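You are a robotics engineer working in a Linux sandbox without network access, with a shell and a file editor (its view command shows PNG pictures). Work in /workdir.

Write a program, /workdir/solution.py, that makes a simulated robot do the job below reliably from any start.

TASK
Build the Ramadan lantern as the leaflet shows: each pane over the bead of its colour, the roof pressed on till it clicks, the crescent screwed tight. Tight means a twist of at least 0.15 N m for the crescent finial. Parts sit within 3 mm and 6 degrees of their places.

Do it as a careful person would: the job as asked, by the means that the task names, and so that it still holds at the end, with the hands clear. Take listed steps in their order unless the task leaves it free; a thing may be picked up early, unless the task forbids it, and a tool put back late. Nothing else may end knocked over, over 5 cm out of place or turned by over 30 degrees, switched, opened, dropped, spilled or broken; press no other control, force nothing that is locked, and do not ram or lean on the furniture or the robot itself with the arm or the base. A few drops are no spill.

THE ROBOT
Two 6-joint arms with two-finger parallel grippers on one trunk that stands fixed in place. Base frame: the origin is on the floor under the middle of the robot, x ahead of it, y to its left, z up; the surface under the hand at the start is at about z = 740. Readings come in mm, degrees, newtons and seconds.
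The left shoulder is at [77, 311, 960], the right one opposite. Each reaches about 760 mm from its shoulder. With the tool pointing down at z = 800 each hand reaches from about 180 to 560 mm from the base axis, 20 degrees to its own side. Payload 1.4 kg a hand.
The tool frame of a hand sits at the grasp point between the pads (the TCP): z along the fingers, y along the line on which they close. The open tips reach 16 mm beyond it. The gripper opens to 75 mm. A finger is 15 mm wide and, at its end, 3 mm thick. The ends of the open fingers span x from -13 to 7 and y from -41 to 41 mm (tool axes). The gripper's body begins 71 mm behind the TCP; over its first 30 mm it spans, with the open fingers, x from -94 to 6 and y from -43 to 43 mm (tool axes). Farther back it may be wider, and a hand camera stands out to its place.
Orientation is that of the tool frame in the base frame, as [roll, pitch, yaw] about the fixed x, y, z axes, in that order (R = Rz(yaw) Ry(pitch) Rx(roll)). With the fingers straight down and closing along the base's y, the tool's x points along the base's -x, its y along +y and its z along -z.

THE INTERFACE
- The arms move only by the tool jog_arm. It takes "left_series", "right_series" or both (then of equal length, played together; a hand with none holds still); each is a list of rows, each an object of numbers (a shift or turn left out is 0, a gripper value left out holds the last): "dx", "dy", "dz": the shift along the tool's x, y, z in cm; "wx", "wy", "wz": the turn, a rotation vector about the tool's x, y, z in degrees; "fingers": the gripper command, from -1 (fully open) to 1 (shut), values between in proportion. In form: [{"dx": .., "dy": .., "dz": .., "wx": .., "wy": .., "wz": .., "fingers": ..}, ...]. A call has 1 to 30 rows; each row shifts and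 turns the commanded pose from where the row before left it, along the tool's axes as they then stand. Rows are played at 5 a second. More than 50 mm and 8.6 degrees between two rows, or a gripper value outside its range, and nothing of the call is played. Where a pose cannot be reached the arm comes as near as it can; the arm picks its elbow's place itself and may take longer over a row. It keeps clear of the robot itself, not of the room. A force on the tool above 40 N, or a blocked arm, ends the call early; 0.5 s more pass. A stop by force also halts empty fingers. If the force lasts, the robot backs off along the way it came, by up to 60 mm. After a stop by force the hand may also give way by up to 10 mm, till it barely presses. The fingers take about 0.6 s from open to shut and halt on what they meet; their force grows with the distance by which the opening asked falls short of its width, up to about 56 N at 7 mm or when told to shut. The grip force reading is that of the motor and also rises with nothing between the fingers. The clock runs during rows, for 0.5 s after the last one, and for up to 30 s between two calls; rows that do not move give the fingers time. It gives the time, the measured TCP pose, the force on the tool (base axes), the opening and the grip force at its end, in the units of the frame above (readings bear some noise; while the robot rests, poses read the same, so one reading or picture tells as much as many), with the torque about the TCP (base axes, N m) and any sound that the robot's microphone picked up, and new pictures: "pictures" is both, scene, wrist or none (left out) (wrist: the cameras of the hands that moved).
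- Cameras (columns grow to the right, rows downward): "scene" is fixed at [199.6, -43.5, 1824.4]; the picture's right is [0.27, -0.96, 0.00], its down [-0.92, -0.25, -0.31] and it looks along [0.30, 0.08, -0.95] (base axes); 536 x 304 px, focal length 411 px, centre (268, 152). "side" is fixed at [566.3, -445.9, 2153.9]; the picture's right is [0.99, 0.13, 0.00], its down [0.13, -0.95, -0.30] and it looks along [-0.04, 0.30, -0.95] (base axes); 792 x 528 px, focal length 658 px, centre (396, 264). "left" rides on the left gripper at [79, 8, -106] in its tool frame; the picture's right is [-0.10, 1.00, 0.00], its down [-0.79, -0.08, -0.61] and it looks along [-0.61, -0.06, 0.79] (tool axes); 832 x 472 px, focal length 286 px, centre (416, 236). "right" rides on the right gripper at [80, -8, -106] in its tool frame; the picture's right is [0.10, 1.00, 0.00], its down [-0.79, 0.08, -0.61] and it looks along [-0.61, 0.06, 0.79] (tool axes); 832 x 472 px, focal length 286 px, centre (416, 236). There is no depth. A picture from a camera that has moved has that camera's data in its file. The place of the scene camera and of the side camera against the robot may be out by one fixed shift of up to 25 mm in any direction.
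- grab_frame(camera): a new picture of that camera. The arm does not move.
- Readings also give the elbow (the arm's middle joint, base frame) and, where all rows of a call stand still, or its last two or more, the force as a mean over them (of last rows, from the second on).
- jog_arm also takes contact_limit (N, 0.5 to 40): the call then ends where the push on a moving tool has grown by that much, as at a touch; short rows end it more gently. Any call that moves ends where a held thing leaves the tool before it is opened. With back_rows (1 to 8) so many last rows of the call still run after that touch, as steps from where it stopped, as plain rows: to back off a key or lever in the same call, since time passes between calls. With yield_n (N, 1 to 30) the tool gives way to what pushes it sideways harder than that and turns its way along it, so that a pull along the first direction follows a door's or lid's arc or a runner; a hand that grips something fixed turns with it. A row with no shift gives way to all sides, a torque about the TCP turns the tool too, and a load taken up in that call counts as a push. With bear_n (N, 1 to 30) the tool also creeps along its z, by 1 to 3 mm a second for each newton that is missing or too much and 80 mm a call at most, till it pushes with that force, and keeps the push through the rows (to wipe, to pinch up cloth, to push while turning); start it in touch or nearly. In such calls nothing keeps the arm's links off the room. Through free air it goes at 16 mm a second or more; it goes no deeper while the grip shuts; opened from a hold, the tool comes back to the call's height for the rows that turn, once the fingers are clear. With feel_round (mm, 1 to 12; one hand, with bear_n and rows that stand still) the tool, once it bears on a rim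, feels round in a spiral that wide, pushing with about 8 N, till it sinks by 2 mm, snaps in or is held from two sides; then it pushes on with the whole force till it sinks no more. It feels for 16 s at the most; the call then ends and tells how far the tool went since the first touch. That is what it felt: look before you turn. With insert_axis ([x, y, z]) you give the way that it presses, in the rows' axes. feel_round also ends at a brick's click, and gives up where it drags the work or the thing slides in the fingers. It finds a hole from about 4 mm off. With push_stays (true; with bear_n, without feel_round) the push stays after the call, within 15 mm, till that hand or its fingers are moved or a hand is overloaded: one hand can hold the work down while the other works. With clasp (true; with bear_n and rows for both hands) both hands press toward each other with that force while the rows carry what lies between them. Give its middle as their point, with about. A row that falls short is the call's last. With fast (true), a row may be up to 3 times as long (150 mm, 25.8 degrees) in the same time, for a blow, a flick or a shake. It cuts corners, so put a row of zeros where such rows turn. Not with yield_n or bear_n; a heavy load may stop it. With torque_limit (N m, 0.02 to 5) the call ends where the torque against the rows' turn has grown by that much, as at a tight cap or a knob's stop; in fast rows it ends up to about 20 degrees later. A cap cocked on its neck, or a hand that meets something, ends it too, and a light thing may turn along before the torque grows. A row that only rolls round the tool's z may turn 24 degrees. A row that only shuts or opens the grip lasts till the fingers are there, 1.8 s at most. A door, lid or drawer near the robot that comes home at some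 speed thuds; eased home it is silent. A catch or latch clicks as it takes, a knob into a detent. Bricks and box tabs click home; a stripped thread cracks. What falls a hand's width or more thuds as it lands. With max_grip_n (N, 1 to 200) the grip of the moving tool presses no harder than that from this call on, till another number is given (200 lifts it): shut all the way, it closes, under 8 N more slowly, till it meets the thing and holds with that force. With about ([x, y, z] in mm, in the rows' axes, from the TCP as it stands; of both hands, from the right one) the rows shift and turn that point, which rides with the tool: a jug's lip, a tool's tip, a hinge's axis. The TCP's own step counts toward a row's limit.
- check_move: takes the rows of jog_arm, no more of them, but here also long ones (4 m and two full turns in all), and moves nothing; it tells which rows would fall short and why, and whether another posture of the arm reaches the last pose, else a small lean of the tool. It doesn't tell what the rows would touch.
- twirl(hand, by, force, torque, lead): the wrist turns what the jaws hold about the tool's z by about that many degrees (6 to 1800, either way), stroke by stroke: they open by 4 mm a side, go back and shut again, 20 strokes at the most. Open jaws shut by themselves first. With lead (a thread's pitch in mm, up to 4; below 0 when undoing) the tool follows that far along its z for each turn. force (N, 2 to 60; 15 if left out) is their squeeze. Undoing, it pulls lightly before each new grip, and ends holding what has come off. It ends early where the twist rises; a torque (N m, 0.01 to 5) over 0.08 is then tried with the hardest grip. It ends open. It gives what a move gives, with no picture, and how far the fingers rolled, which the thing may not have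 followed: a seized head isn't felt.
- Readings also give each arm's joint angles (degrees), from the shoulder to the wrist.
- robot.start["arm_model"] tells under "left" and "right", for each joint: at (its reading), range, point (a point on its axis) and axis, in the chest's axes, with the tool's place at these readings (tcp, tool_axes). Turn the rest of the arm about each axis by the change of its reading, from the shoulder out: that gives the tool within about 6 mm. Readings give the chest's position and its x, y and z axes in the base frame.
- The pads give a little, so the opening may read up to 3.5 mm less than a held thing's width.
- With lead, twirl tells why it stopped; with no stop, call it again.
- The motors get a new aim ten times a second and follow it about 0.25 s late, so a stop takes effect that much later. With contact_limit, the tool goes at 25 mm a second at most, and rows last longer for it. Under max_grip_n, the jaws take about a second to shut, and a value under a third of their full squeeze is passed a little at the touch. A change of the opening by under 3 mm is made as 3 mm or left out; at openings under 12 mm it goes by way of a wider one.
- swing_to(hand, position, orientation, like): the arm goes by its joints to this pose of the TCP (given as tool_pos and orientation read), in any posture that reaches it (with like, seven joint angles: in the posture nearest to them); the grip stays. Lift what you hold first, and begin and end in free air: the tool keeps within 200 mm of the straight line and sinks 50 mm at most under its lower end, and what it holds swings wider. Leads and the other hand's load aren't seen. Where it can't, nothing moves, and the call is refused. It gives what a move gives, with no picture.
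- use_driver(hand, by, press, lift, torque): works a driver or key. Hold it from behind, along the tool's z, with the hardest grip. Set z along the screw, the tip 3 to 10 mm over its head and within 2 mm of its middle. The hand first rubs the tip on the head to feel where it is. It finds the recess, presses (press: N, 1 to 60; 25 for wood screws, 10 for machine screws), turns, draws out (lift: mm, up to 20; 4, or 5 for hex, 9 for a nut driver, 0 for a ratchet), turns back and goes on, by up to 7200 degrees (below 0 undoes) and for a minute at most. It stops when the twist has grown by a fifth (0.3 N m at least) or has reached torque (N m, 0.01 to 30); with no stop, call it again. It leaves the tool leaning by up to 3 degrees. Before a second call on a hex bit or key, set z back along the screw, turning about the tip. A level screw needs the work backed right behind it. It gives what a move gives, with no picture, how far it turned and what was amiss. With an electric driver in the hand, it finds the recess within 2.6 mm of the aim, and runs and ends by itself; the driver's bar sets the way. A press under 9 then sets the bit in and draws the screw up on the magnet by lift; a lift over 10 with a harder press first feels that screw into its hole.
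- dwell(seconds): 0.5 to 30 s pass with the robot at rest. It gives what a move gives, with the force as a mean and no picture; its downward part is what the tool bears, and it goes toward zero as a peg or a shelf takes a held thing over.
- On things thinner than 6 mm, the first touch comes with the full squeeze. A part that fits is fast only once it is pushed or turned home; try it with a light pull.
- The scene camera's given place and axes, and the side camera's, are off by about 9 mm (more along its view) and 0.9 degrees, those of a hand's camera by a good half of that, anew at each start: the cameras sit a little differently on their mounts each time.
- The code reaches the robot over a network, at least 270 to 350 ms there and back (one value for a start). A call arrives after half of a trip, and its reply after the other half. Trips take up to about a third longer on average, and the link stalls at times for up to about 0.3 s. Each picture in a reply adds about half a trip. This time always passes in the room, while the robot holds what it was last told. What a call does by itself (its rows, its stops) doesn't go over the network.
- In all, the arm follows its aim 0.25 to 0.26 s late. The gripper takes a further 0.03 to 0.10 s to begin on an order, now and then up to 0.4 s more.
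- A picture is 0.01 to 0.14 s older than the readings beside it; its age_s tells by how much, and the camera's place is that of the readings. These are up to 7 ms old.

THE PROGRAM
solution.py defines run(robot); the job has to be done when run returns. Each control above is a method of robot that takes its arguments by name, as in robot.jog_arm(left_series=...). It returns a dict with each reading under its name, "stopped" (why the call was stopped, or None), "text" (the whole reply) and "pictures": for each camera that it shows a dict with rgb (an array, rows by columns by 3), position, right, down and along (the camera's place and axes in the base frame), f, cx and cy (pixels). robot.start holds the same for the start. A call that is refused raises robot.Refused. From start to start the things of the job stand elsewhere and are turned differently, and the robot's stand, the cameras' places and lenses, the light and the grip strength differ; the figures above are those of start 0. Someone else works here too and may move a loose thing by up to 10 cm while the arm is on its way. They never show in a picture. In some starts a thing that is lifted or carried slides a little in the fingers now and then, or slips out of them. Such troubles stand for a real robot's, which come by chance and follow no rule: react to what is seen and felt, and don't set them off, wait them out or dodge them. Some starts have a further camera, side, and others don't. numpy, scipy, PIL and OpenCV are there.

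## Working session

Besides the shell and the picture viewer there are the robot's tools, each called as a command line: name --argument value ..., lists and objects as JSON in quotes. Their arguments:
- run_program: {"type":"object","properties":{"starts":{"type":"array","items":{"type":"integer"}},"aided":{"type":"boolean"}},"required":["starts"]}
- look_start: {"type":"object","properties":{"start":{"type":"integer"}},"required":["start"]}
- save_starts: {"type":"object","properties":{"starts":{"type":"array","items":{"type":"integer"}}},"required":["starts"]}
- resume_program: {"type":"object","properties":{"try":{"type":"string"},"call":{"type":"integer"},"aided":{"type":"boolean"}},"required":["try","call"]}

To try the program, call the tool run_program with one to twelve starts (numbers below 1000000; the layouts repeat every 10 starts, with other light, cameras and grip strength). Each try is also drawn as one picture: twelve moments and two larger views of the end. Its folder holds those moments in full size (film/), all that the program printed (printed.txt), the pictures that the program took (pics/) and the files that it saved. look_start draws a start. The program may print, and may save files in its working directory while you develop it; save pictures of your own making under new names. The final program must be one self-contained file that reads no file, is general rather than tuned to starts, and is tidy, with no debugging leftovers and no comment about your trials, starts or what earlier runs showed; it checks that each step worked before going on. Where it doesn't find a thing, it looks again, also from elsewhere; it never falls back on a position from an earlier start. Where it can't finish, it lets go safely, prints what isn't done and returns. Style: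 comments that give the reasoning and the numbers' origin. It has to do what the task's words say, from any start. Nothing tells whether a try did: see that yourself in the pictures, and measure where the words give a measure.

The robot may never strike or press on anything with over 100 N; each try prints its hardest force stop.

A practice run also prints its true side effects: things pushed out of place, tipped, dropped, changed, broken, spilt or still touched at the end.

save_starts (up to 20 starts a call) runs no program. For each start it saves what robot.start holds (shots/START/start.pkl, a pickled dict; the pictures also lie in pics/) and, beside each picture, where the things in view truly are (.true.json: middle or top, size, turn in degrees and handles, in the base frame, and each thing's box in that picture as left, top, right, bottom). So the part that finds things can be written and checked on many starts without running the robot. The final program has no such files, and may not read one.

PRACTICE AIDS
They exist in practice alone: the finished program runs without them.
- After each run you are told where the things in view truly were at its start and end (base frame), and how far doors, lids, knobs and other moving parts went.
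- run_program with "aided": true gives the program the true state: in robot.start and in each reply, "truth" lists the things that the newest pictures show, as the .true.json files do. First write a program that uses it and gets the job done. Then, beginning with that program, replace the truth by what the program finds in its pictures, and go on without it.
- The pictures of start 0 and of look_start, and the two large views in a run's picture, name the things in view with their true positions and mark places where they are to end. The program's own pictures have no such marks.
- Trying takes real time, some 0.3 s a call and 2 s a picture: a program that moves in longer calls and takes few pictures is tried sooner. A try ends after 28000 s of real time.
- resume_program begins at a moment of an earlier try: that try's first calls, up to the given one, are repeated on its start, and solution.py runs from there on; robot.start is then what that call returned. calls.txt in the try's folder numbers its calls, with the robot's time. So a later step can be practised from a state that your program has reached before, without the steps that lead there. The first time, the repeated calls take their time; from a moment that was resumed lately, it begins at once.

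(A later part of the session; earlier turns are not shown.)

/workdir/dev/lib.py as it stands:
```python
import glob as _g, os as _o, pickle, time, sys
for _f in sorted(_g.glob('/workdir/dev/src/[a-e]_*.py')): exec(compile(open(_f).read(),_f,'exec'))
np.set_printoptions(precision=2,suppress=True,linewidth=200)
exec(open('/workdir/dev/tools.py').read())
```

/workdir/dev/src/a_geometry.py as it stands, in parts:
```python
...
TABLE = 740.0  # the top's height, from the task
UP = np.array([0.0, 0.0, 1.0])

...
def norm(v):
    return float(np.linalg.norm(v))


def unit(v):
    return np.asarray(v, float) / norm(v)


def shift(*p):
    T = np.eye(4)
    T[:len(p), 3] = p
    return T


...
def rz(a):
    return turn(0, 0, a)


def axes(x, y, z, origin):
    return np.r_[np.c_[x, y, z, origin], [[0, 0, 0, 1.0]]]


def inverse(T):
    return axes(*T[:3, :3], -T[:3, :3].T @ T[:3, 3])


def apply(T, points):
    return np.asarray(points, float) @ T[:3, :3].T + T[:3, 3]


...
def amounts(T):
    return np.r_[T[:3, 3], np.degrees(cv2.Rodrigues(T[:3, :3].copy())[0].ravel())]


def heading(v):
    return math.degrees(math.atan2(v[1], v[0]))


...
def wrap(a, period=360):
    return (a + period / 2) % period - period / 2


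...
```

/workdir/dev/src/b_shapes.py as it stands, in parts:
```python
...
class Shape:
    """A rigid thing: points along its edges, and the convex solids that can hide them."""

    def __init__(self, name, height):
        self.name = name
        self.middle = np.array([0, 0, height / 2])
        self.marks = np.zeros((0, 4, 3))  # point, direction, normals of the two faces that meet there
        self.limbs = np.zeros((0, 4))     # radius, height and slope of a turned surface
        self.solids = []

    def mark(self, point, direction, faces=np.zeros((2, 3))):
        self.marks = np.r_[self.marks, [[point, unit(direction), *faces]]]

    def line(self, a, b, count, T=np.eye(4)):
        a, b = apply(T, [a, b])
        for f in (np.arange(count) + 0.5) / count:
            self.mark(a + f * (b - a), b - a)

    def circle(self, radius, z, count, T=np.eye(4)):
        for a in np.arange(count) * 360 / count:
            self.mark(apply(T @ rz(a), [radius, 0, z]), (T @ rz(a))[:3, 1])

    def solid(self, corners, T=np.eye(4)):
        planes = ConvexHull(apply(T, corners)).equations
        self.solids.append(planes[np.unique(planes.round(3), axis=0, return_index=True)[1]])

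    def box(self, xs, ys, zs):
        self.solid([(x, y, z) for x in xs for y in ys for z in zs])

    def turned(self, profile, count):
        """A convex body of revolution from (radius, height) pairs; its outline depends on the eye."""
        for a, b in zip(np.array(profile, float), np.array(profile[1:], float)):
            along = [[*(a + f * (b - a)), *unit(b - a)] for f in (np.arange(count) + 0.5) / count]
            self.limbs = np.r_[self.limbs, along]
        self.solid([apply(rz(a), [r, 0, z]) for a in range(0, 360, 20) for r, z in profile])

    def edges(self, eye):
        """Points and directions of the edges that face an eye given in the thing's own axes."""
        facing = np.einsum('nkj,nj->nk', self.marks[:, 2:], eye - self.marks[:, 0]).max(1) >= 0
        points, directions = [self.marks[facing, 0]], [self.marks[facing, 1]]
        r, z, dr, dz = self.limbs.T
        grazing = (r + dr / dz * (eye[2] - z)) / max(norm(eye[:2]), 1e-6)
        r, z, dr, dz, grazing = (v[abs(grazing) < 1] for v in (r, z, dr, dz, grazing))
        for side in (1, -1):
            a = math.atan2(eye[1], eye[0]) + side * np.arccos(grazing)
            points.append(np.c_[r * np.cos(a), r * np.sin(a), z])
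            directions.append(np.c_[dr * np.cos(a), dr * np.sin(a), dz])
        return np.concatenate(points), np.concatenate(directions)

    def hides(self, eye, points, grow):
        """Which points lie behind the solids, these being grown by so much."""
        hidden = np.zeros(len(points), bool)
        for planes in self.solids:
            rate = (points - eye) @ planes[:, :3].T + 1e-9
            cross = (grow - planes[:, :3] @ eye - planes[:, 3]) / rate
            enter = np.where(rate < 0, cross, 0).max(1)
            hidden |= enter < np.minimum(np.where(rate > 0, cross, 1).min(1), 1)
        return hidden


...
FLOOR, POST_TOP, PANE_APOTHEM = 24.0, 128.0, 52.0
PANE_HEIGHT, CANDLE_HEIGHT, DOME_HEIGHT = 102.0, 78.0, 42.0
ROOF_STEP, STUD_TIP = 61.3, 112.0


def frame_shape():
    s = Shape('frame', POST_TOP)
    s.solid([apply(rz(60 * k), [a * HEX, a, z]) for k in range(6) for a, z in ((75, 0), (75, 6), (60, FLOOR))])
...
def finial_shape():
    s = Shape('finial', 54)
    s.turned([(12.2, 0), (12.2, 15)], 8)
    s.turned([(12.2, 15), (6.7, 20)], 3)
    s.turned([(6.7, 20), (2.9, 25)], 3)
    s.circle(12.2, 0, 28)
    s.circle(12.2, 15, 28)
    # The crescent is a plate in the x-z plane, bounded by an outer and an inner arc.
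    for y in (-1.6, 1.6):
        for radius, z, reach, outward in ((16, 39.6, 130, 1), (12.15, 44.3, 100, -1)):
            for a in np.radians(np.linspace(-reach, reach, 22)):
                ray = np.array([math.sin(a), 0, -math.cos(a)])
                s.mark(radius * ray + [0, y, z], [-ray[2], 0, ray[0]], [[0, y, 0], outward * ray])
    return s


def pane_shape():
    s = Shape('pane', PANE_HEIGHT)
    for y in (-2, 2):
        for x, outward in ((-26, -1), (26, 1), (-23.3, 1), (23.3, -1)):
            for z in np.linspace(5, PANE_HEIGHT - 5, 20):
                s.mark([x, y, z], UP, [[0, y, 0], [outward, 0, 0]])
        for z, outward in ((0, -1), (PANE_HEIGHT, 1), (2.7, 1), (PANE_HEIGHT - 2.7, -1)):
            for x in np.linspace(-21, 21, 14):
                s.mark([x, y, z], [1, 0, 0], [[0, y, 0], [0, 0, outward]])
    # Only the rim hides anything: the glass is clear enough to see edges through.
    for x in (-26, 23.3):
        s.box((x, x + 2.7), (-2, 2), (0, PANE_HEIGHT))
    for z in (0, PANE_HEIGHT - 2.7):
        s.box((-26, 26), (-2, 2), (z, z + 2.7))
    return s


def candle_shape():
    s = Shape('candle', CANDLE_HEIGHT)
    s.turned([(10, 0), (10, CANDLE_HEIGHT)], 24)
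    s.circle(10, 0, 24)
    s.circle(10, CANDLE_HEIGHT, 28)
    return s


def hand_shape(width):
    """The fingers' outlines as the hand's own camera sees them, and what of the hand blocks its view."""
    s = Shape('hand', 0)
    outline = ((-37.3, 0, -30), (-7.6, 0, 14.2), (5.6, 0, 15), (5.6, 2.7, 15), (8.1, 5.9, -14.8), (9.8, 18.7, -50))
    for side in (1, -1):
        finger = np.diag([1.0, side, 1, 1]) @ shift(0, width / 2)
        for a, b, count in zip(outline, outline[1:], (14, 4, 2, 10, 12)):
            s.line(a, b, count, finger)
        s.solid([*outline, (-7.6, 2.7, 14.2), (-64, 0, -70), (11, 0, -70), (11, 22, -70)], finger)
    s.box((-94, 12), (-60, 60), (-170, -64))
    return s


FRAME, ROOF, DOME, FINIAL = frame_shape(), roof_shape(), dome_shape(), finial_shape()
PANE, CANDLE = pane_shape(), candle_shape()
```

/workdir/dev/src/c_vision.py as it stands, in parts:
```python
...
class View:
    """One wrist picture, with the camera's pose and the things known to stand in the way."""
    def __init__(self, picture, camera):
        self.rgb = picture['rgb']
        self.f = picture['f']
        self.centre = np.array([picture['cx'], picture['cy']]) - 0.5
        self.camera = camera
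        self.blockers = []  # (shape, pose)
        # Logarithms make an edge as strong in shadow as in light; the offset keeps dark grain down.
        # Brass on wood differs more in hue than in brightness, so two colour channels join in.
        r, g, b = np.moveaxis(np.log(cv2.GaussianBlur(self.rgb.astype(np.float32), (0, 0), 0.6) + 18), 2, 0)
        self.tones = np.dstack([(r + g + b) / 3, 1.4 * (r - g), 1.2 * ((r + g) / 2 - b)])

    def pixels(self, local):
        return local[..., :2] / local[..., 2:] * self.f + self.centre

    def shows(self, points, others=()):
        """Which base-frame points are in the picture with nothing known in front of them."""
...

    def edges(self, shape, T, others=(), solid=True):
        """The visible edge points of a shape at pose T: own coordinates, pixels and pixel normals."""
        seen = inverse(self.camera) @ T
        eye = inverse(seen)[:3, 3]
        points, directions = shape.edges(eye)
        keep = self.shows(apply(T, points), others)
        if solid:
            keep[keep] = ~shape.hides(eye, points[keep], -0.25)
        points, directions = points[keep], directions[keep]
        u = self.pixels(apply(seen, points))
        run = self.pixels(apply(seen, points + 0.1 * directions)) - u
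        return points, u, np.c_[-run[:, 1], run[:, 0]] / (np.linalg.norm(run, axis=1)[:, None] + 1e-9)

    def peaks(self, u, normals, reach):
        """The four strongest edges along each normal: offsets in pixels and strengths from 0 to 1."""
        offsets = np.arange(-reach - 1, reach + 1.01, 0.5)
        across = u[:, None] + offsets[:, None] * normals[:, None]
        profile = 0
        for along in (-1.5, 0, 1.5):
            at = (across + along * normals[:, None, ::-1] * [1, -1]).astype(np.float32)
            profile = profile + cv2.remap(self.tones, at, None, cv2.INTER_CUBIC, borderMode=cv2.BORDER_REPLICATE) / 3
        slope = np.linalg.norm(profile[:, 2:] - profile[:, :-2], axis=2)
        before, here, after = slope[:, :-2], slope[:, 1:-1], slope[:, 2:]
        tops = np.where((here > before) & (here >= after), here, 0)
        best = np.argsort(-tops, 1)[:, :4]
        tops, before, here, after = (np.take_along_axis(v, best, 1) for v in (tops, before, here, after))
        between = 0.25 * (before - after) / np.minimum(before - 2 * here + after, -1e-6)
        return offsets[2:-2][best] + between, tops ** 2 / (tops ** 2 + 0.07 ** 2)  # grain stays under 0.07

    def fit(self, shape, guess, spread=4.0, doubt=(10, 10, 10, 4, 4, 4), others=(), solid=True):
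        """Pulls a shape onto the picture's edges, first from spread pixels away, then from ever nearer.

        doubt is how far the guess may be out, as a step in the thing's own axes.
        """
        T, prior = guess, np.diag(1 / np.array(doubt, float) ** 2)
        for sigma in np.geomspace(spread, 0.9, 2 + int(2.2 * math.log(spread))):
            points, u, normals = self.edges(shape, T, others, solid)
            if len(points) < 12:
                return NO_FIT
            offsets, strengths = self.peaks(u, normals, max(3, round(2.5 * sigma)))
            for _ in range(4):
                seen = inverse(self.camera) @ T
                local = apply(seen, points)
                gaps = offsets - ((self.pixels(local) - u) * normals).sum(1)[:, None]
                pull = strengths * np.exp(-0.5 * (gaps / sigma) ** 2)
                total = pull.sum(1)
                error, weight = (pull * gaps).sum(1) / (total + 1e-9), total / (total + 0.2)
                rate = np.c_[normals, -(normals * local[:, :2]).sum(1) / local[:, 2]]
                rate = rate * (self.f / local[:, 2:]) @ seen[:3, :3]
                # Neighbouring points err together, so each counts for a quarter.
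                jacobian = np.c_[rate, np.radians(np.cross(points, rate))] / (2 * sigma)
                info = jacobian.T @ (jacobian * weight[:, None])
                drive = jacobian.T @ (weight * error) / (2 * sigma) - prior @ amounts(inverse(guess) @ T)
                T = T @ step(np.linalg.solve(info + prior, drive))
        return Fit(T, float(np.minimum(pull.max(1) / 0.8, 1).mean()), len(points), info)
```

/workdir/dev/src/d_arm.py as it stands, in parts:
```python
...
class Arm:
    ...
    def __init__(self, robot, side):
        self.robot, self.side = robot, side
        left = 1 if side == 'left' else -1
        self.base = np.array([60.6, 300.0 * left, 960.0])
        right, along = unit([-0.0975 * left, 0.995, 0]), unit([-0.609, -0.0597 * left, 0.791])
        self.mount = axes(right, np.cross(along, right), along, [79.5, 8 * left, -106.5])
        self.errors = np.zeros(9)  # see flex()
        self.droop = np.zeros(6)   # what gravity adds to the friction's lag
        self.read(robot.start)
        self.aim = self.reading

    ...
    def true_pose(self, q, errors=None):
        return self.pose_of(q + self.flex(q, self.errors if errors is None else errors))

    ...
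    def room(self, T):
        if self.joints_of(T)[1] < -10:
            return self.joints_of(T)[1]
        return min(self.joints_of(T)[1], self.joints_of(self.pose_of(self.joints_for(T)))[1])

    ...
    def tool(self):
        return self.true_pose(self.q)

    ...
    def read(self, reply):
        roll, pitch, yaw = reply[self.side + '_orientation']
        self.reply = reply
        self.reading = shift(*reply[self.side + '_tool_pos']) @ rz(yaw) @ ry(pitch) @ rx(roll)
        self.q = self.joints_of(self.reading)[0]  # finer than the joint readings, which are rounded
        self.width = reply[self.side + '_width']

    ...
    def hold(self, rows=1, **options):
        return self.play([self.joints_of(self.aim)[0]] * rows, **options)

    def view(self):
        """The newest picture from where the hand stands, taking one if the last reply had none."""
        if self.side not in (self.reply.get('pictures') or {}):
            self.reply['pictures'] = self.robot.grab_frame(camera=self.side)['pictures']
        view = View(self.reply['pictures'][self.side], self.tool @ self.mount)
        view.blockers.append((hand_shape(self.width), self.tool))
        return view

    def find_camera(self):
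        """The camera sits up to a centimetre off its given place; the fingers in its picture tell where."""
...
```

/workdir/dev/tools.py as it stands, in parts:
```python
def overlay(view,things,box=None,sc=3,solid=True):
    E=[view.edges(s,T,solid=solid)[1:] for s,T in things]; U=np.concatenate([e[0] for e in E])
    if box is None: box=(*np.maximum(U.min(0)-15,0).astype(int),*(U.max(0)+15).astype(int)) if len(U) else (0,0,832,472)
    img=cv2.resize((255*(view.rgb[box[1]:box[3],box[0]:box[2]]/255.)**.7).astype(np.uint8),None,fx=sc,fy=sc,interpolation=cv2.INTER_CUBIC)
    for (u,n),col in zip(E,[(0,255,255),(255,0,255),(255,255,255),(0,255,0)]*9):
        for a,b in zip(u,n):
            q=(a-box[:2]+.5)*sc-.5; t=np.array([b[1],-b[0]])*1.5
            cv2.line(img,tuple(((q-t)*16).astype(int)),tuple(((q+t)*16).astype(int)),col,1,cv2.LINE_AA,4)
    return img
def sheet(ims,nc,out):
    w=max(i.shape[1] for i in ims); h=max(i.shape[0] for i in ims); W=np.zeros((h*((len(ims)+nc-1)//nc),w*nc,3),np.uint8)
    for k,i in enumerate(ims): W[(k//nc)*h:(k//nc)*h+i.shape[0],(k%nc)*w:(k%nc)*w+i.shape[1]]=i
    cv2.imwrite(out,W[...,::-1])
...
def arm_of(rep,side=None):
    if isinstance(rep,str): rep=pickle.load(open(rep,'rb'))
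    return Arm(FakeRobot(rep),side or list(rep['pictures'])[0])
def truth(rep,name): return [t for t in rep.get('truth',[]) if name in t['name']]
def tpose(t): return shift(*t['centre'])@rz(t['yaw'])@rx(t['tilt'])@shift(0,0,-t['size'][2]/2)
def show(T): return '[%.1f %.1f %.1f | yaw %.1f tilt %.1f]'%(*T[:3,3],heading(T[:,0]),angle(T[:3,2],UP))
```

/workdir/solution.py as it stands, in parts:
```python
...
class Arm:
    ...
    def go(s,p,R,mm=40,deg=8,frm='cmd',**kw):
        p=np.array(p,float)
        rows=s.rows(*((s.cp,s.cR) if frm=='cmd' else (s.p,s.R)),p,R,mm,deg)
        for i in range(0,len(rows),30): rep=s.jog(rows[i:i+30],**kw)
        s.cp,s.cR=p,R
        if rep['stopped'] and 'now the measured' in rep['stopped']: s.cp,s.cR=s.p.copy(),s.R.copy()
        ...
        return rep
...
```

View /workdir/pics/a.png

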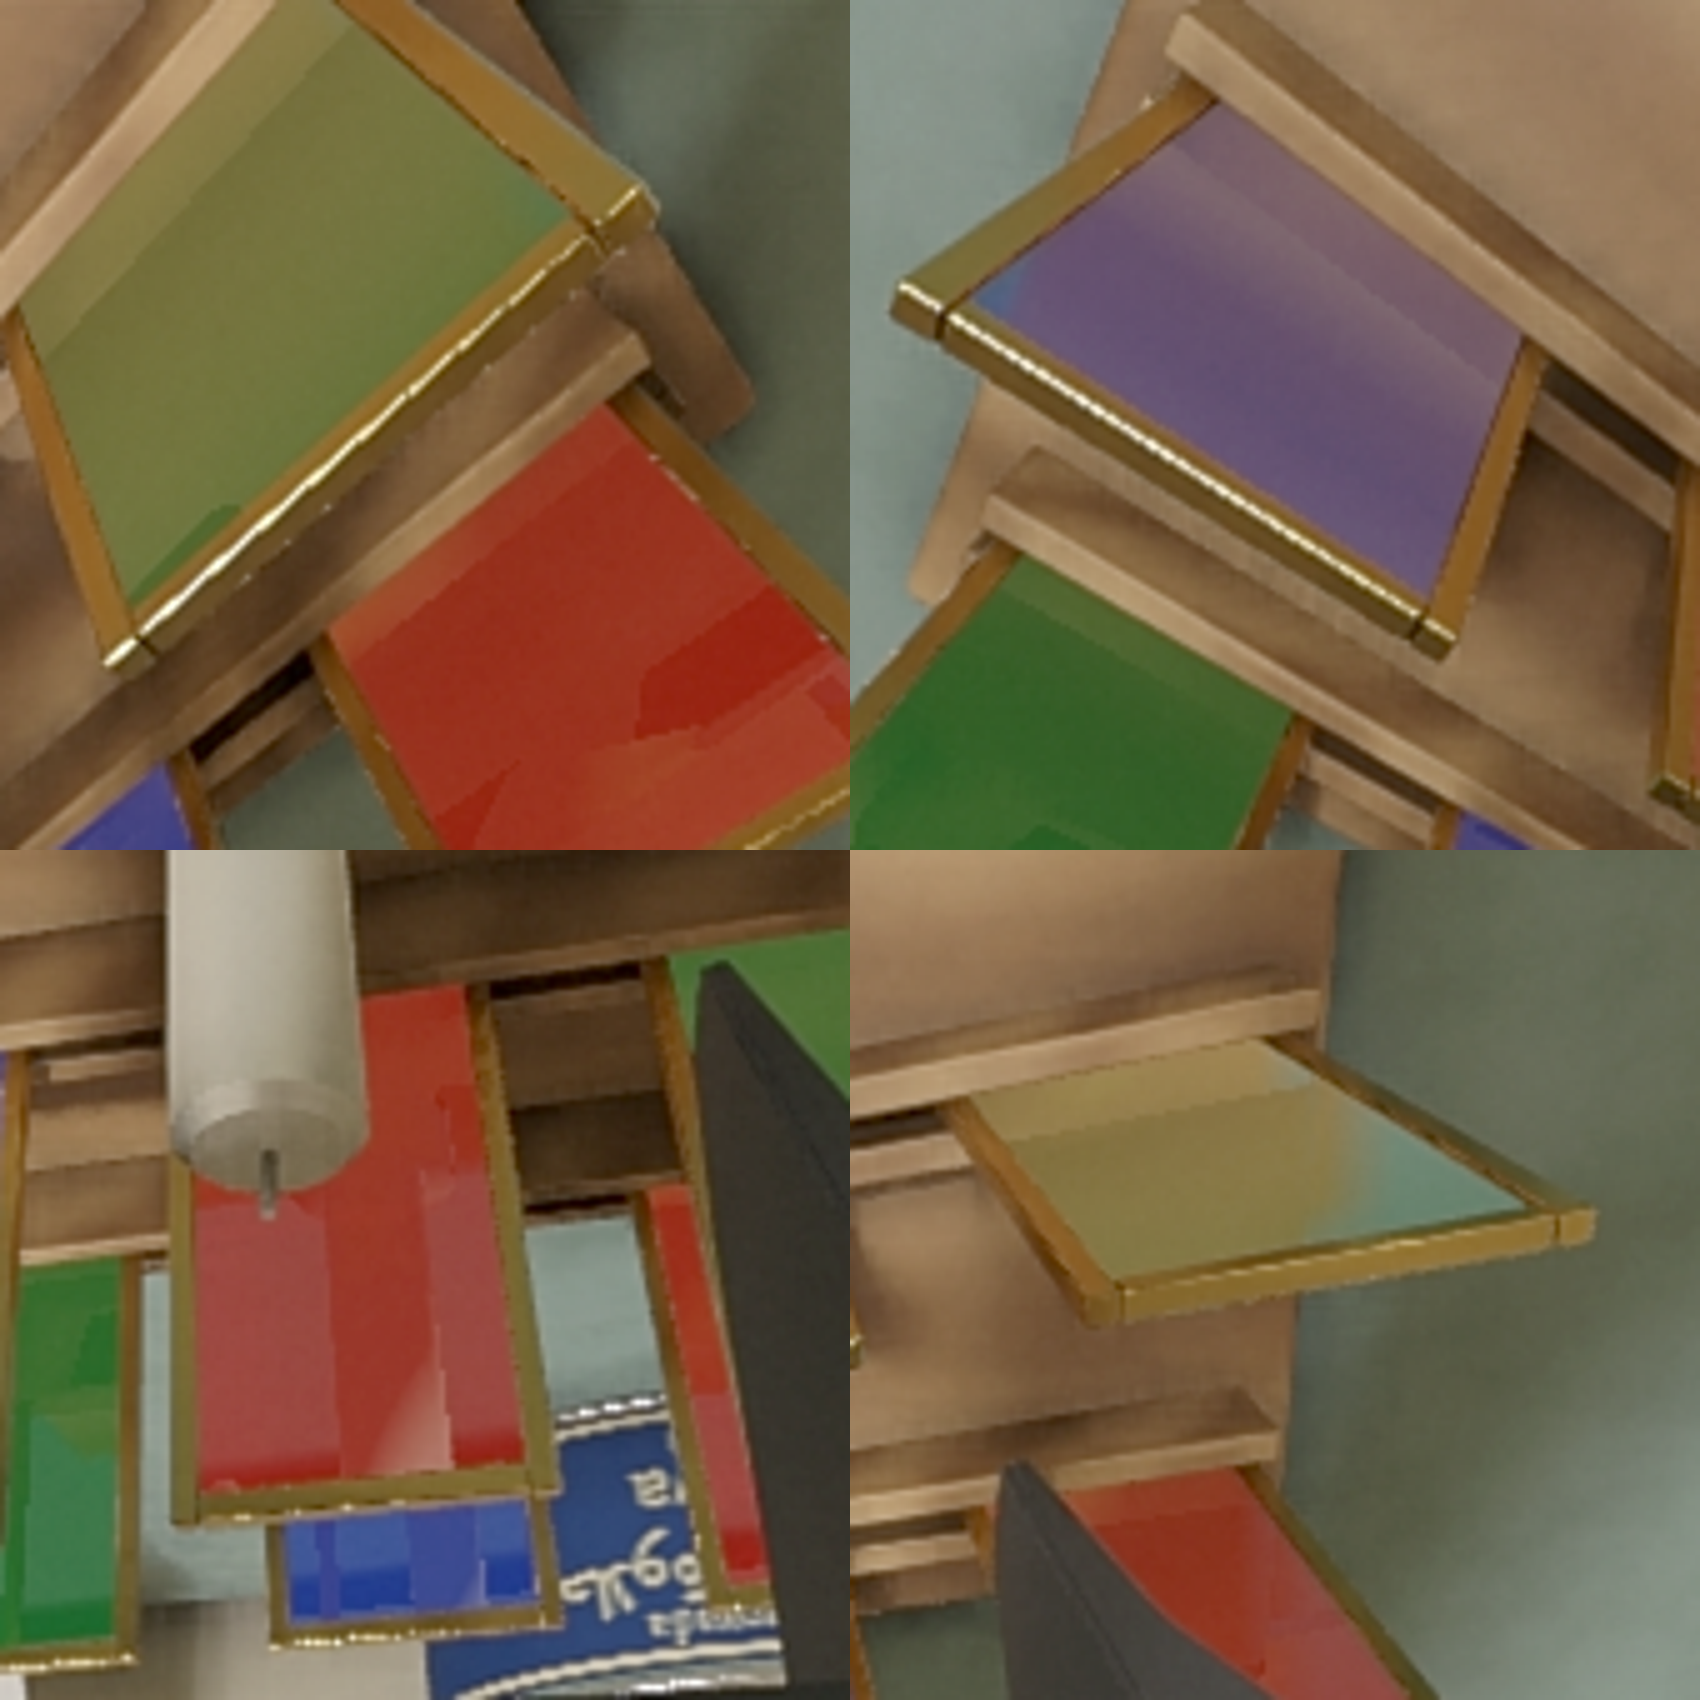

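```bash
cd /workdir/dev/src; python - <<'E'
s=open('b_shapes.py').read()
a=s.index("    def __init__(self, name"); b=s.index("    def line(")
s=s[:a]+'''    def __init__(self, name, height):
        self.name = name
        self.middle = np.array([0, 0, height / 2])
        self.marks = np.zeros((0, 5, 3))
        self.limbs = np.zeros((0, 4))  # radius, height and slope of a turned surface
        self.solids = []

    def mark(self, point, direction, facing=(ZERO, ZERO), tone=ZERO):
        """An edge point. It shows only from the side of both facing normals.

        tone, where it is known, is how the colour changes across the edge toward its right-hand side.
        """
        self.marks = np.r_[self.marks, [[point, unit(direction), tone, *facing]]]

'''+s[b:]
a=s.index("    def edges("); b=s.index("    def hides(")
s=s[:a]+'''    def edges(self, eye):
        """Point, direction and tone of each edge point that faces an eye given in the thing's own axes."""
        facing = np.einsum('nkj,nj->nk', self.marks[:, 3:], eye - self.marks[:, 0]).min(1) >= 0
        found = [self.marks[facing, :3]]
        r, z, dr, dz = self.limbs.T
        grazing = (r + dr / dz * (eye[2] - z)) / max(norm(eye[:2]), 1e-6)
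        r, z, dr, dz, grazing = (v[abs(grazing) < 1] for v in (r, z, dr, dz, grazing))
        for side in (1, -1):
            a = math.atan2(eye[1], eye[0]) + side * np.arccos(grazing)
            c, s = np.cos(a), np.sin(a)
            found.append(np.c_[r * c, r * s, z, dr * c, dr * s, dz, np.zeros((len(a), 3))].reshape(-1, 3, 3))
        return np.concatenate(found)

'''+s[b:]
a=s.index("    # The crescent is a plate"); b=s.index("def hand_shape")
s=s[:a]+'''    # The crescent is a plate in the x-z plane, bounded by an outer and an inner arc.
    for radius, z, reach, outward in ((16, 39.6, 130, 1), (12.15, 44.3, 100, -1)):
        for a in np.radians(np.linspace(-reach, reach, 22)):
            ray = np.array([math.sin(a), 0, -math.cos(a)])
            s.plate_edge(radius * ray + z * UP, outward * ray, 1.6)
    return s


def pane_shape(colour, hidden=0.0):
    """A pane in its 3 mm brass rim; hidden is how much of its foot a rack covers."""
    s = Shape(colour + ' pane', PANE_HEIGHT)
    borders = [(np.array([x, 0, z]), unit([x, 0, 0])) for x in (-26, 26) for z in np.linspace(hidden + 6, 96, 18)]
    for z, outward in ((PANE_HEIGHT, UP), (0, -UP))[:1 if hidden else 2]:
        borders += [(np.array([x, 0, z]), outward) for x in np.linspace(-20, 20, 14)]
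    for point, outward in borders:
        s.plate_edge(point, outward, 2, BRASS_TONE)
        for face in (np.array([0, 1.0, 0]), np.array([0, -1.0, 0])):
            s.mark(point - 3 * outward + 1.7 * face, np.cross(outward, face), (face, ZERO), GLASS_TONES[colour])
    s.box((-26, 26), (-1.7, 1.7), (0, PANE_HEIGHT))
    return s


def candle_shape(hidden=0.0):
    s = Shape('candle', CANDLE_HEIGHT)
    s.turned([(10, hidden), (10, CANDLE_HEIGHT - 2)], 24)
    s.circle(10, CANDLE_HEIGHT - 2, 28)
    if not hidden:
        s.circle(10, 0, 24)
    return s


'''+s[b:]
s=s.replace('''    def solid(self''','''    def plate_edge(self, point, outward, half, tone=ZERO):
        """A point on the outline of a plate in the x-z plane: its near corner, or the far one where the wall shows."""
        for face in (np.array([0, 1.0, 0]), np.array([0, -1.0, 0])):
            for wall in (1, -1):
                self.mark(point - wall * half * face, np.cross(outward, face), (face, wall * outward), tone)

    def solid(self''')
s=s.replace('''ROOF_STEP, STUD_TIP = 61.3, 112.0
''','''ROOF_STEP, STUD_TIP = 61.3, 112.0
# Changes of colour in View.tones (brightness, redness, yellowness): onto brass, and from brass onto glass.
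BRASS_TONE = unit([0, 0.25, 1])
GLASS_TONES = {'red': unit([0, 1, -0.3]), 'green': unit([0, -1, -0.2]), 'blue': unit([0, -0.1, -1])}
''')
s=s.replace("PANE, CANDLE = pane_shape(), candle_shape()","""CANDLE, HELD_UP_CANDLE = candle_shape(), candle_shape(20)
PANES = {colour: pane_shape(colour) for colour in GLASS_TONES}
RACKED_PANES = {colour: pane_shape(colour, 20) for colour in GLASS_TONES}""")
open('b_shapes.py','w').write(s)
s=open('a_geometry.py').read()
s=s.replace("UP = np.array([0.0, 0.0, 1.0])","UP, ZERO = np.array([0.0, 0.0, 1.0]), np.zeros(3)")
open('a_geometry.py','w').write(s)
s=open('c_vision.py').read()
a=s.index("    def edges("); b=s.index("        before, here")
s=s[:a]+'''    def edges(self, shape, T, others=(), solid=True):
        """The visible edge points of a shape at pose T: own coordinates, pixels, pixel normals and tones."""
        seen = inverse(self.camera) @ T
        eye = inverse(seen)[:3, 3]
        marks = shape.edges(eye)
        marks = marks[self.shows(apply(T, marks[:, 0]), others)]
        if solid:
            marks = marks[~shape.hides(eye, marks[:, 0], -0.25)]
        return (marks[:, 0], *self.project(seen, marks), marks[:, 2])

    def project(self, seen, marks):
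        u = self.pixels(apply(seen, marks[:, 0]))
        run = self.pixels(apply(seen, marks[:, 0] + 0.1 * marks[:, 1])) - u
        return u, np.c_[-run[:, 1], run[:, 0]] / (np.linalg.norm(run, axis=1)[:, None] + 1e-9)

    def peaks(self, u, normals, tones, reach):
        """The four strongest edges along each normal: offsets in pixels and strengths from 0 to 1."""
        offsets = np.arange(-reach - 1, reach + 1.01, 0.5)
        across = u[:, None] + offsets[:, None] * normals[:, None]
        profile = 0
        for along in (-1.5, 0, 1.5):
            at = (across + along * normals[:, None, ::-1] * [1, -1]).astype(np.float32)
            profile = profile + cv2.remap(self.tones, at, None, cv2.INTER_CUBIC, borderMode=cv2.BORDER_REPLICATE) / 3
        change = profile[:, 2:] - profile[:, :-2]
        slope = np.where(tones.any(1)[:, None], np.einsum('nkj,nj->nk', change, tones), np.linalg.norm(change, axis=2))
'''+s[b:]
s=s.replace("(here > before) & (here >= after), here","(here > before) & (here >= after) & (here > 0), here")
s=s.replace("points, u, normals = self.edges","points, u, normals, tones = self.edges").replace("self.peaks(u, normals, max","self.peaks(u, normals, tones, max")
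s=s.replace("        self.blockers = []  # (shape, pose)\n","        self.blockers = []  # (shape, pose)\n        self.maps = {}\n")
s+='''
    def edge_map(self, tone):
        """For 16 directions and at half size: how much more a pixel lies near such an edge than its surroundings."""
        if tone not in self.maps:
            smooth = cv2.GaussianBlur(self.tones, (0, 0), 0.8)
            gx, gy = (cv2.Sobel(smooth, cv2.CV_32F, *order) / 8 for order in ((1, 0), (0, 1)))
            maps = []
            for a in np.arange(16) * math.pi / 8:
                across, along = gx * math.cos(a) + gy * math.sin(a), gy * math.cos(a) - gx * math.sin(a)
                if any(tone):
                    slope = across @ np.float32(tone) - abs(along @ np.float32(tone))
                else:
                    slope = np.linalg.norm(across, axis=2) - np.linalg.norm(along, axis=2)
                slope = np.maximum(slope, 0) ** 2
                near = cv2.dilate(slope / (slope + 0.05 ** 2), np.ones((3, 3)))[::2, ::2]
                near = cv2.GaussianBlur(near, (0, 0), 0.8) - 0.8 * cv2.blur(near, (15, 15))
                maps.append(np.pad(near[1:-1, 1:-1], 1))
            self.maps[tone] = np.array(maps)
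        return self.maps[tone]

    def search(self, shape, stances, around, radius, keep=8):
        """Likely poses of a shape: each stance (a pose over the origin) is slid over the table near a point.

        A shape's outline is worked out once for each 60 mm square and then only shifted in the picture.
        """
        back, found = inverse(self.camera), []
        slides = np.mgrid[-30:30:2.5, -30:30:2.5].reshape(2, -1).T
        squares = 60.0 * np.arange(-round(radius / 60), round(radius / 60) + 1)
        for x, y in ((around[0] + x, around[1] + y) for x in squares for y in squares if math.hypot(x, y) < radius + 42):
            middle = apply(shift(x, y) @ stances[0], shape.middle)
            local = apply(back, middle + np.c_[slides, np.zeros(len(slides))])
            spots = self.pixels(local)
            if local[:, 2].min() < 40 or not ((spots > 0) & (spots < self.rgb.shape[1::-1])).all(1).any():
                continue
            moves = np.rint((spots - self.pixels(apply(back, middle))) / 2).astype(np.int32)
            for stance in stances:
                seen = back @ shift(x, y) @ stance
                eye = inverse(seen)[:3, 3]
                marks = shape.edges(eye)
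                marks = marks[::1 + len(marks) // 200]
                marks = marks[~shape.hides(eye, marks[:, 0], -0.25)]
                u, normals = self.project(seen, marks)
                bins = np.rint(np.arctan2(normals[:, 1], normals[:, 0]) * 8 / math.pi).astype(np.int32) % 16
                total = np.zeros(len(slides))
                for tone in set(map(tuple, marks[:, 2])):
                    maps, some = self.edge_map(tone), (marks[:, 2] == tone).all(1)
                    at = np.rint(u[some] / 2).astype(np.int32)
                    column, row = (np.clip(at[:, k, None] + moves[:, k], 0, maps.shape[2 - k] - 1) for k in (0, 1))
                    total += maps.ravel()[(bins[some, None] * maps.shape[1] + row) * maps.shape[2] + column].sum(0)
                found.append((total.max() / max(len(marks), 30), shift(*slides[total.argmax()] + (x, y)) @ stance))
        return [T for _, T in sorted(found, key=lambda entry: -entry[0])[:keep]]
'''
open('c_vision.py','w').write(s)
s=open('d_arm.py').read()
s=s.replace("        self.read(robot.start)","        self.sightings = []\n        self.read(robot.start)")
s+='''
    def calibrate(self, seen, info, group):
        """Refits the joints' errors with one more sighting of the frame, which stands level on the table.

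        seen is its pose against the camera; sightings of one group show it at the same place.
        """
        noise = np.linalg.inv(info + 1e-6 * np.eye(6)) + np.diag([1, 1, 1, 0.06, 0.06, 0.06])
        self.sightings.append((self.q, self.mount @ seen, np.linalg.cholesky(np.linalg.inv(noise)).T, group))
        places = {g: self.true_pose(q) @ T for q, T, _, g in self.sightings}

        def misfit(x):
            out = [x[:9] / [0.5, 2, 2, 2.5, 2.5, 2.5, 1.5, 1.5, 1.5]]  # the task gives 2 to 6 degrees in all
            for q, T, weight, g in self.sightings:
                dx, dy, yaw = x[9:].reshape(-1, 3)[list(places).index(g)]
                level = shift(places[g][0, 3] + dx, places[g][1, 3] + dy, TABLE) @ rz(heading(places[g][:, 0]) + yaw)
                out.append(weight @ amounts(inverse(level) @ self.true_pose(q, x[:9]) @ T))
            return np.concatenate(out)

        self.errors = least_squares(misfit, np.r_[self.errors, np.zeros(3 * len(places))], loss='soft_l1',
                                    f_scale=2, ftol=1e-3).x[:9]
'''
open('d_arm.py','w').write(s)
E
cd ..; sed -i 's/solid=solid)\[1:\]/solid=solid)[1:3]/' tools.py; cat > t1.py <<'E'
from lib import *
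ims=[]
for k in (0,1,4,2):
    a=arm_of('../runs/007_start27/pane%d.pkl'%k); a.find_camera(); v=a.view(); th=[]
    for c in GLASS_TONES:
        S=RACKED_PANES[c]; t=time.time()
        C=v.search(S,[shift(0,0,752)@rz(y) for y in range(0,180,15)],(500,220),200,keep=10); t1=time.time()-t
        F=sorted((v.fit(S,T,4,(15,15,6,3,3,8)) for T in C),key=lambda f:-f.score); got=[]
        for f in F:
            if f.score and all(norm(f.pose[:3,3]-g.pose[:3,3])>25 for g in got): got.append(f)
        print(k,c,'%.1f %.1f'%(t1,time.time()-t),[(round(f.score,2),f.count,show(f.pose)) for f in got[:3]]); th+=[(S,f.pose) for f in got[:2]]
    S=HELD_UP_CANDLE; F=sorted((v.fit(S,T,4,(15,15,6,3,3,1)) for T in v.search(S,[shift(0,0,752)],(500,220),200,keep=4)),key=lambda f:-f.score)
    print([(round(f.score,2),f.count,show(f.pose)) for f in F if f.score]); th.append((S,F[0].pose))
    ims.append(overlay(v,th,(240,0,680,290),2))
sheet(ims,2,'../pics/m.png')
E
python t1.py
```

```text
0 red 0.6 0.8 [(0.98, 63, '[555.5 293.0 752.0 | yaw 99.0 tilt 0.2]'), (0.96, 100, '[486.2 207.0 746.6 | yaw 96.0 tilt 1.2]'), (0.56, 114, '[521.2 234.9 749.2 | yaw 4.4 tilt 0.5]')]
0 green 0.4 0.5 [(0.99, 100, '[558.1 214.5 748.6 | yaw 95.2 tilt 0.7]'), (0.98, 99, '[492.4 129.3 746.0 | yaw 96.1 tilt 0.8]'), (0.93, 100, '[477.4 284.5 747.4 | yaw 94.2 tilt 0.6]')]
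0 blue 0.5 0.6 [(1.0, 99, '[492.4 129.6 746.4 | yaw 95.4 tilt 0.9]'), (0.98, 100, '[554.7 214.4 750.3 | yaw 96.5 tilt 1.4]'), (0.91, 100, '[477.5 284.7 748.1 | yaw 94.2 tilt 1.0]')]
[(0.69, 76, '[411.9 201.9 747.5 | yaw 0.0 tilt 1.6]'), (0.65, 76, '[521.3 187.5 754.8 | yaw -0.0 tilt 2.8]'), (0.63, 65, '[583.1 143.0 754.3 | yaw -0.0 tilt 0.9]'), (0.61, 65, '[598.5 139.8 747.6 | yaw -0.0 tilt 1.6]')]
1 red 0.5 0.6 [(0.95, 23, '[596.5 226.1 752.0 | yaw 165.0 tilt 0.4]'), (0.94, 100, '[551.2 290.8 749.4 | yaw 95.3 tilt 1.2]'), (0.83, 100, '[482.6 206.8 748.0 | yaw 96.6 tilt 1.3]')]
1 green 0.4 0.5 [(1.0, 100, '[568.0 133.3 747.1 | yaw 96.5 tilt 1.1]'), (0.94, 77, '[560.6 211.7 746.5 | yaw 93.7 tilt 0.4]'), (0.85, 58, '[489.1 131.4 749.1 | yaw 97.1 tilt 1.6]')]
1 blue 0.4 0.5 [(0.99, 100, '[562.7 138.1 750.1 | yaw 98.0 tilt 1.7]'), (0.94, 77, '[561.8 211.1 746.1 | yaw 91.1 tilt 0.3]'), (0.93, 55, '[492.5 126.4 746.9 | yaw 95.5 tilt 1.7]')]
[(0.75, 76, '[577.6 163.7 760.5 | yaw 0.0 tilt 1.4]'), (0.7, 76, '[500.6 148.8 749.8 | yaw 0.0 tilt 0.7]'), (0.68, 58, '[489.0 129.7 753.8 | yaw -0.0 tilt 0.8]'), (0.51, 76, '[570.1 194.7 754.8 | yaw -0.0 tilt 1.1]')]
4 red 0.5 0.6 [(0.97, 100, '[554.8 301.7 746.9 | yaw 96.2 tilt 1.5]'), (0.77, 100, '[482.4 211.1 747.7 | yaw 95.2 tilt 0.6]'), (0.6, 63, '[559.3 220.6 748.1 | yaw 101.3 tilt 1.1]')]
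4 green 0.4 0.5 [(0.96, 64, '[559.6 220.2 748.0 | yaw 96.9 tilt 1.1]'), (0.96, 100, '[566.0 141.1 748.0 | yaw 94.9 tilt 1.2]'), (0.57, 64, '[476.2 258.6 751.1 | yaw 63.2 tilt 1.3]')]
4 blue 0.4 0.5 [(0.97, 63, '[559.7 220.2 748.1 | yaw 98.7 tilt 0.8]'), (0.95, 100, '[564.9 140.9 749.0 | yaw 94.5 tilt 1.0]'), (0.87, 100, '[550.6 296.5 749.2 | yaw 94.0 tilt 0.3]')]
[(0.74, 15, '[712.7 316.9 752.0 | yaw 0.0 tilt 0.7]'), (0.7, 76, '[490.4 269.7 755.1 | yaw -0.0 tilt 1.4]'), (0.69, 76, '[553.3 252.5 752.9 | yaw 0.0 tilt 2.9]'), (0.49, 76, '[542.3 251.5 746.0 | yaw 0.0 tilt 2.4]')]
2 red 0.4 0.5 [(0.84, 100, '[481.8 209.2 746.6 | yaw 95.6 tilt 1.0]'), (0.72, 47, '[537.3 293.8 753.2 | yaw 69.8 tilt 0.3]'), (0.65, 100, '[552.2 215.8 750.8 | yaw 92.9 tilt 0.7]')]
2 green 0.4 0.5 [(0.96, 100, '[474.5 287.2 747.6 | yaw 94.7 tilt 1.2]'), (0.95, 100, '[556.9 216.2 747.5 | yaw 94.5 tilt 1.0]'), (0.65, 70, '[554.4 166.7 752.9 | yaw 88.6 tilt 0.6]')]
2 blue 0.4 0.5 [(0.99, 100, '[554.5 216.1 748.9 | yaw 94.6 tilt 0.6]'), (0.96, 100, '[474.6 287.2 747.7 | yaw 94.7 tilt 1.3]'), (0.61, 88, '[514.5 160.5 751.6 | yaw 20.4 tilt 1.2]')]
[(1.0, 28, '[413.6 201.8 759.8 | yaw -0.0 tilt 0.4]'), (0.75, 49, '[568.8 147.6 751.0 | yaw -0.0 tilt 1.2]'), (0.74, 76, '[489.4 169.7 748.3 | yaw -0.0 tilt 2.6]'), (0.67, 40, '[588.4 140.5 751.7 | yaw -0.0 tilt 1.1]')]
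```

View /workdir/pics/m.png

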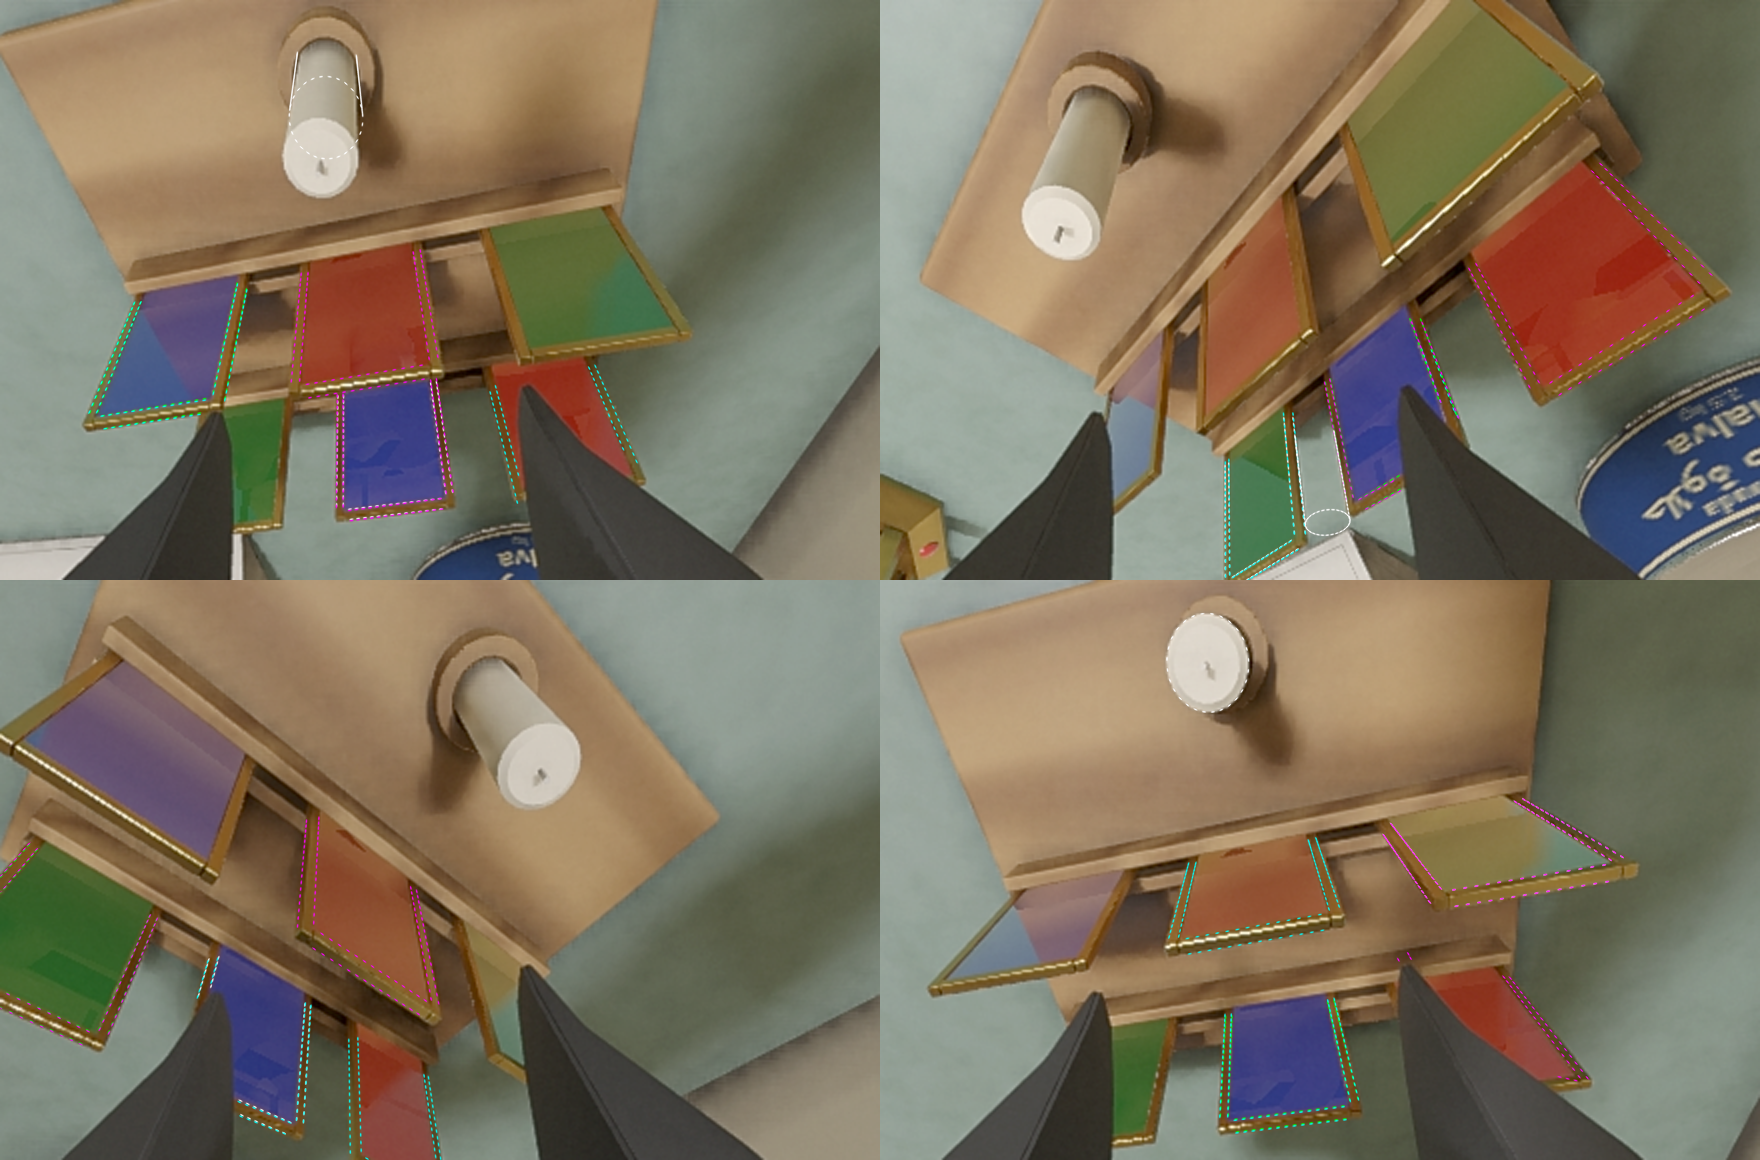

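```bash
cd /workdir/dev; python - <<'E'
s=open('src/b_shapes.py').read()
s=s.replace("102.0, 78.0, 42.0","102.0, 86.0, 42.0")
s=s.replace("self.limbs = np.zeros((0, 4))  # radius, height and slope of a turned surface","self.limbs = np.zeros((0, 7))  # radius, height, slope and tone of a turned surface")
s=s.replace("def turned(self, profile, count):","def turned(self, profile, count, tone=ZERO):").replace("*unit(b - a)] for f","*unit(b - a), *tone] for f")
s=s.replace('''        r, z, dr, dz = self.limbs.T
''','''        r, z, dr, dz = self.limbs.T[:4]
''').replace("r, z, dr, dz, grazing = (v[abs(grazing) < 1] for v in (r, z, dr, dz, grazing))","r, z, dr, dz, tone, grazing = (v[abs(grazing) < 1] for v in (r, z, dr, dz, self.limbs[:, 4:], grazing))")
s=s.replace("np.zeros((len(a), 3))]","-side * tone]")
s=s.replace("(10, CANDLE_HEIGHT - 2)], 24)","(10, CANDLE_HEIGHT - 2)], 24, WAX_TONE)")
s=s.replace("BRASS_TONE = unit([0, 0.25, 1])","BRASS_TONE, WAX_TONE = unit([0, 0.25, 1]), unit([1, 0, -0.5])").replace("onto brass, and from","onto brass, onto wax, and from")
open('src/b_shapes.py','w').write(s)
E
cat > build.sh <<'E'
#!/bin/bash
# build.sh [script] : library + dev tools + script -> solution.py ; no argument: the clean program
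cd /workdir/dev
if [ -z "$1" ]; then cat src/[a-e]_*.py > ../solution.py
else (cat src/[a-e]_*.py; echo; echo "import pickle,time,os; np.set_printoptions(precision=2,suppress=True,linewidth=200)"; cat tools.py "$@") > ../solution.py; fi
python -m py_compile ../solution.py && wc -l ../solution.py
E
chmod +x build.sh; cat > x_collect.py <<'E'
def outlook(target,distance,azimuth,elevation,row=17):
    R=rz(azimuth)@ry(90+elevation+row)
    return shift(*target)@rz(azimuth)@ry(90+elevation)@shift(0,0,-distance)@ry(row)@shift(-80,0,106)
def run(robot):
    t0=time.time(); rng=np.random.default_rng(1); data=[]
    A={s:Arm(robot,s) for s in ('right','left')}
    for a in A.values(): print(a.side,a.find_camera().score,a.mount[:3,3])
    park=lambda a:a.go(shift(250,a.base[1]*1.2,1010)@ry(160))
    park(A['left'])
    tr=truth(robot.start,'frame')[0]; F={s:tpose(tr) for s in A}
    def look(a,T,group,width=None):
        a.go(T,pictures='wrist',width=width); v=a.view()
        f=v.fit(FRAME,F[a.side],3)
        if f.score<.8: f=max([f]+[v.fit(FRAME,c,6,(20,20,15,4,4,6)) for c in v.search(FRAME,[shift(0,0,TABLE)@rz(y) for y in range(0,60,6)],F[a.side][:2,3],60)],key=lambda f:f.score)
        seen=inverse(v.camera)@f.pose; e=amounts(inverse(F[a.side])@f.pose); e[5]=wrap(e[5],60)
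        if f.score>.7: a.calibrate(seen,f.info,group); F[a.side]=a.tool@a.mount@seen
        rep=dict(a.reply); rep['pictures']={a.side:rep['pictures'][a.side]}
        data.append((a.side,group,rep,seen,f,a.mount))
        print(a.side[0],'%.0f'%rep['time'],round(f.score,2),f.count,e,'miss',(a.true_pose(a.q)[:3,3]-T[:3,3]).round(0))
    def views(a,n,group):
        k=0
        while k<n:
            c=F[a.side][:3,3]+[0,0,60]; h=heading(c-a.base)
            T=outlook(c,rng.uniform(230,360),h+rng.uniform(-70,70),rng.uniform(35,75))@rz(rng.uniform(-15,15))
            if a.room(T)<15 or T[2,3]<930 or T[2,3]>1080 or apply(T,[80,0,-106])[2]<900 or T[0,3]<170 or T[1,3]*np.sign(a.base[1])<-120: continue
            look(a,T,group,rng.choice([75,52,24,2])); k+=1
        print(a.errors,show(F[a.side]),truth(a.reply,'frame'))
    a=A['right']; views(a,5,0)
    # drag
    goal=np.array([300,0,TABLE]); c=F['right']; h=heading(c[:3,3]-(a.base+goal)/2)
    k=min(range(6),key=lambda k:abs(wrap(heading((c@rz(60*k))[:,0])-h-180)))
    G=c@rz(60*k)@shift(59,0,112)@rz(180)@ry(155)
    a.go(shift(0,0,70)@G,width=50); look(a,shift(0,0,45)@G,0)
    c=F['right']; k=min(range(6),key=lambda k:abs(wrap(heading((c@rz(60*k))[:,0])-h-180)))
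    G=c@rz(60*k)@shift(59,0,112)@rz(180)@ry(155)
    a.go(G,pace=.5); a.hold(1,width=0,max_grip_n=40,pictures='wrist'); print('grip',a.width,a.reply['right_finger_force'])
    G=a.tool; E=shift(*(goal-c[:3,3]))@shift(0,0,2)@G
    print(a.go(E,pace=.5,pictures='wrist'),a.width,a.reply['right_ft_force'],truth(a.reply,'frame'))
    a.hold(1,width=50); a.go(shift(0,0,80)@a.tool)
    F['right']=shift(*(goal-c[:3,3]))@c; F['left']=F['right']
    views(a,9,1); park(a); views(A['left'],11,1); park(A['left'])
    pickle.dump(data,open('data.pkl','wb')); print('wall',t0,time.time())
E
./build.sh x_collect.py
```

```text
696 ../solution.py
```

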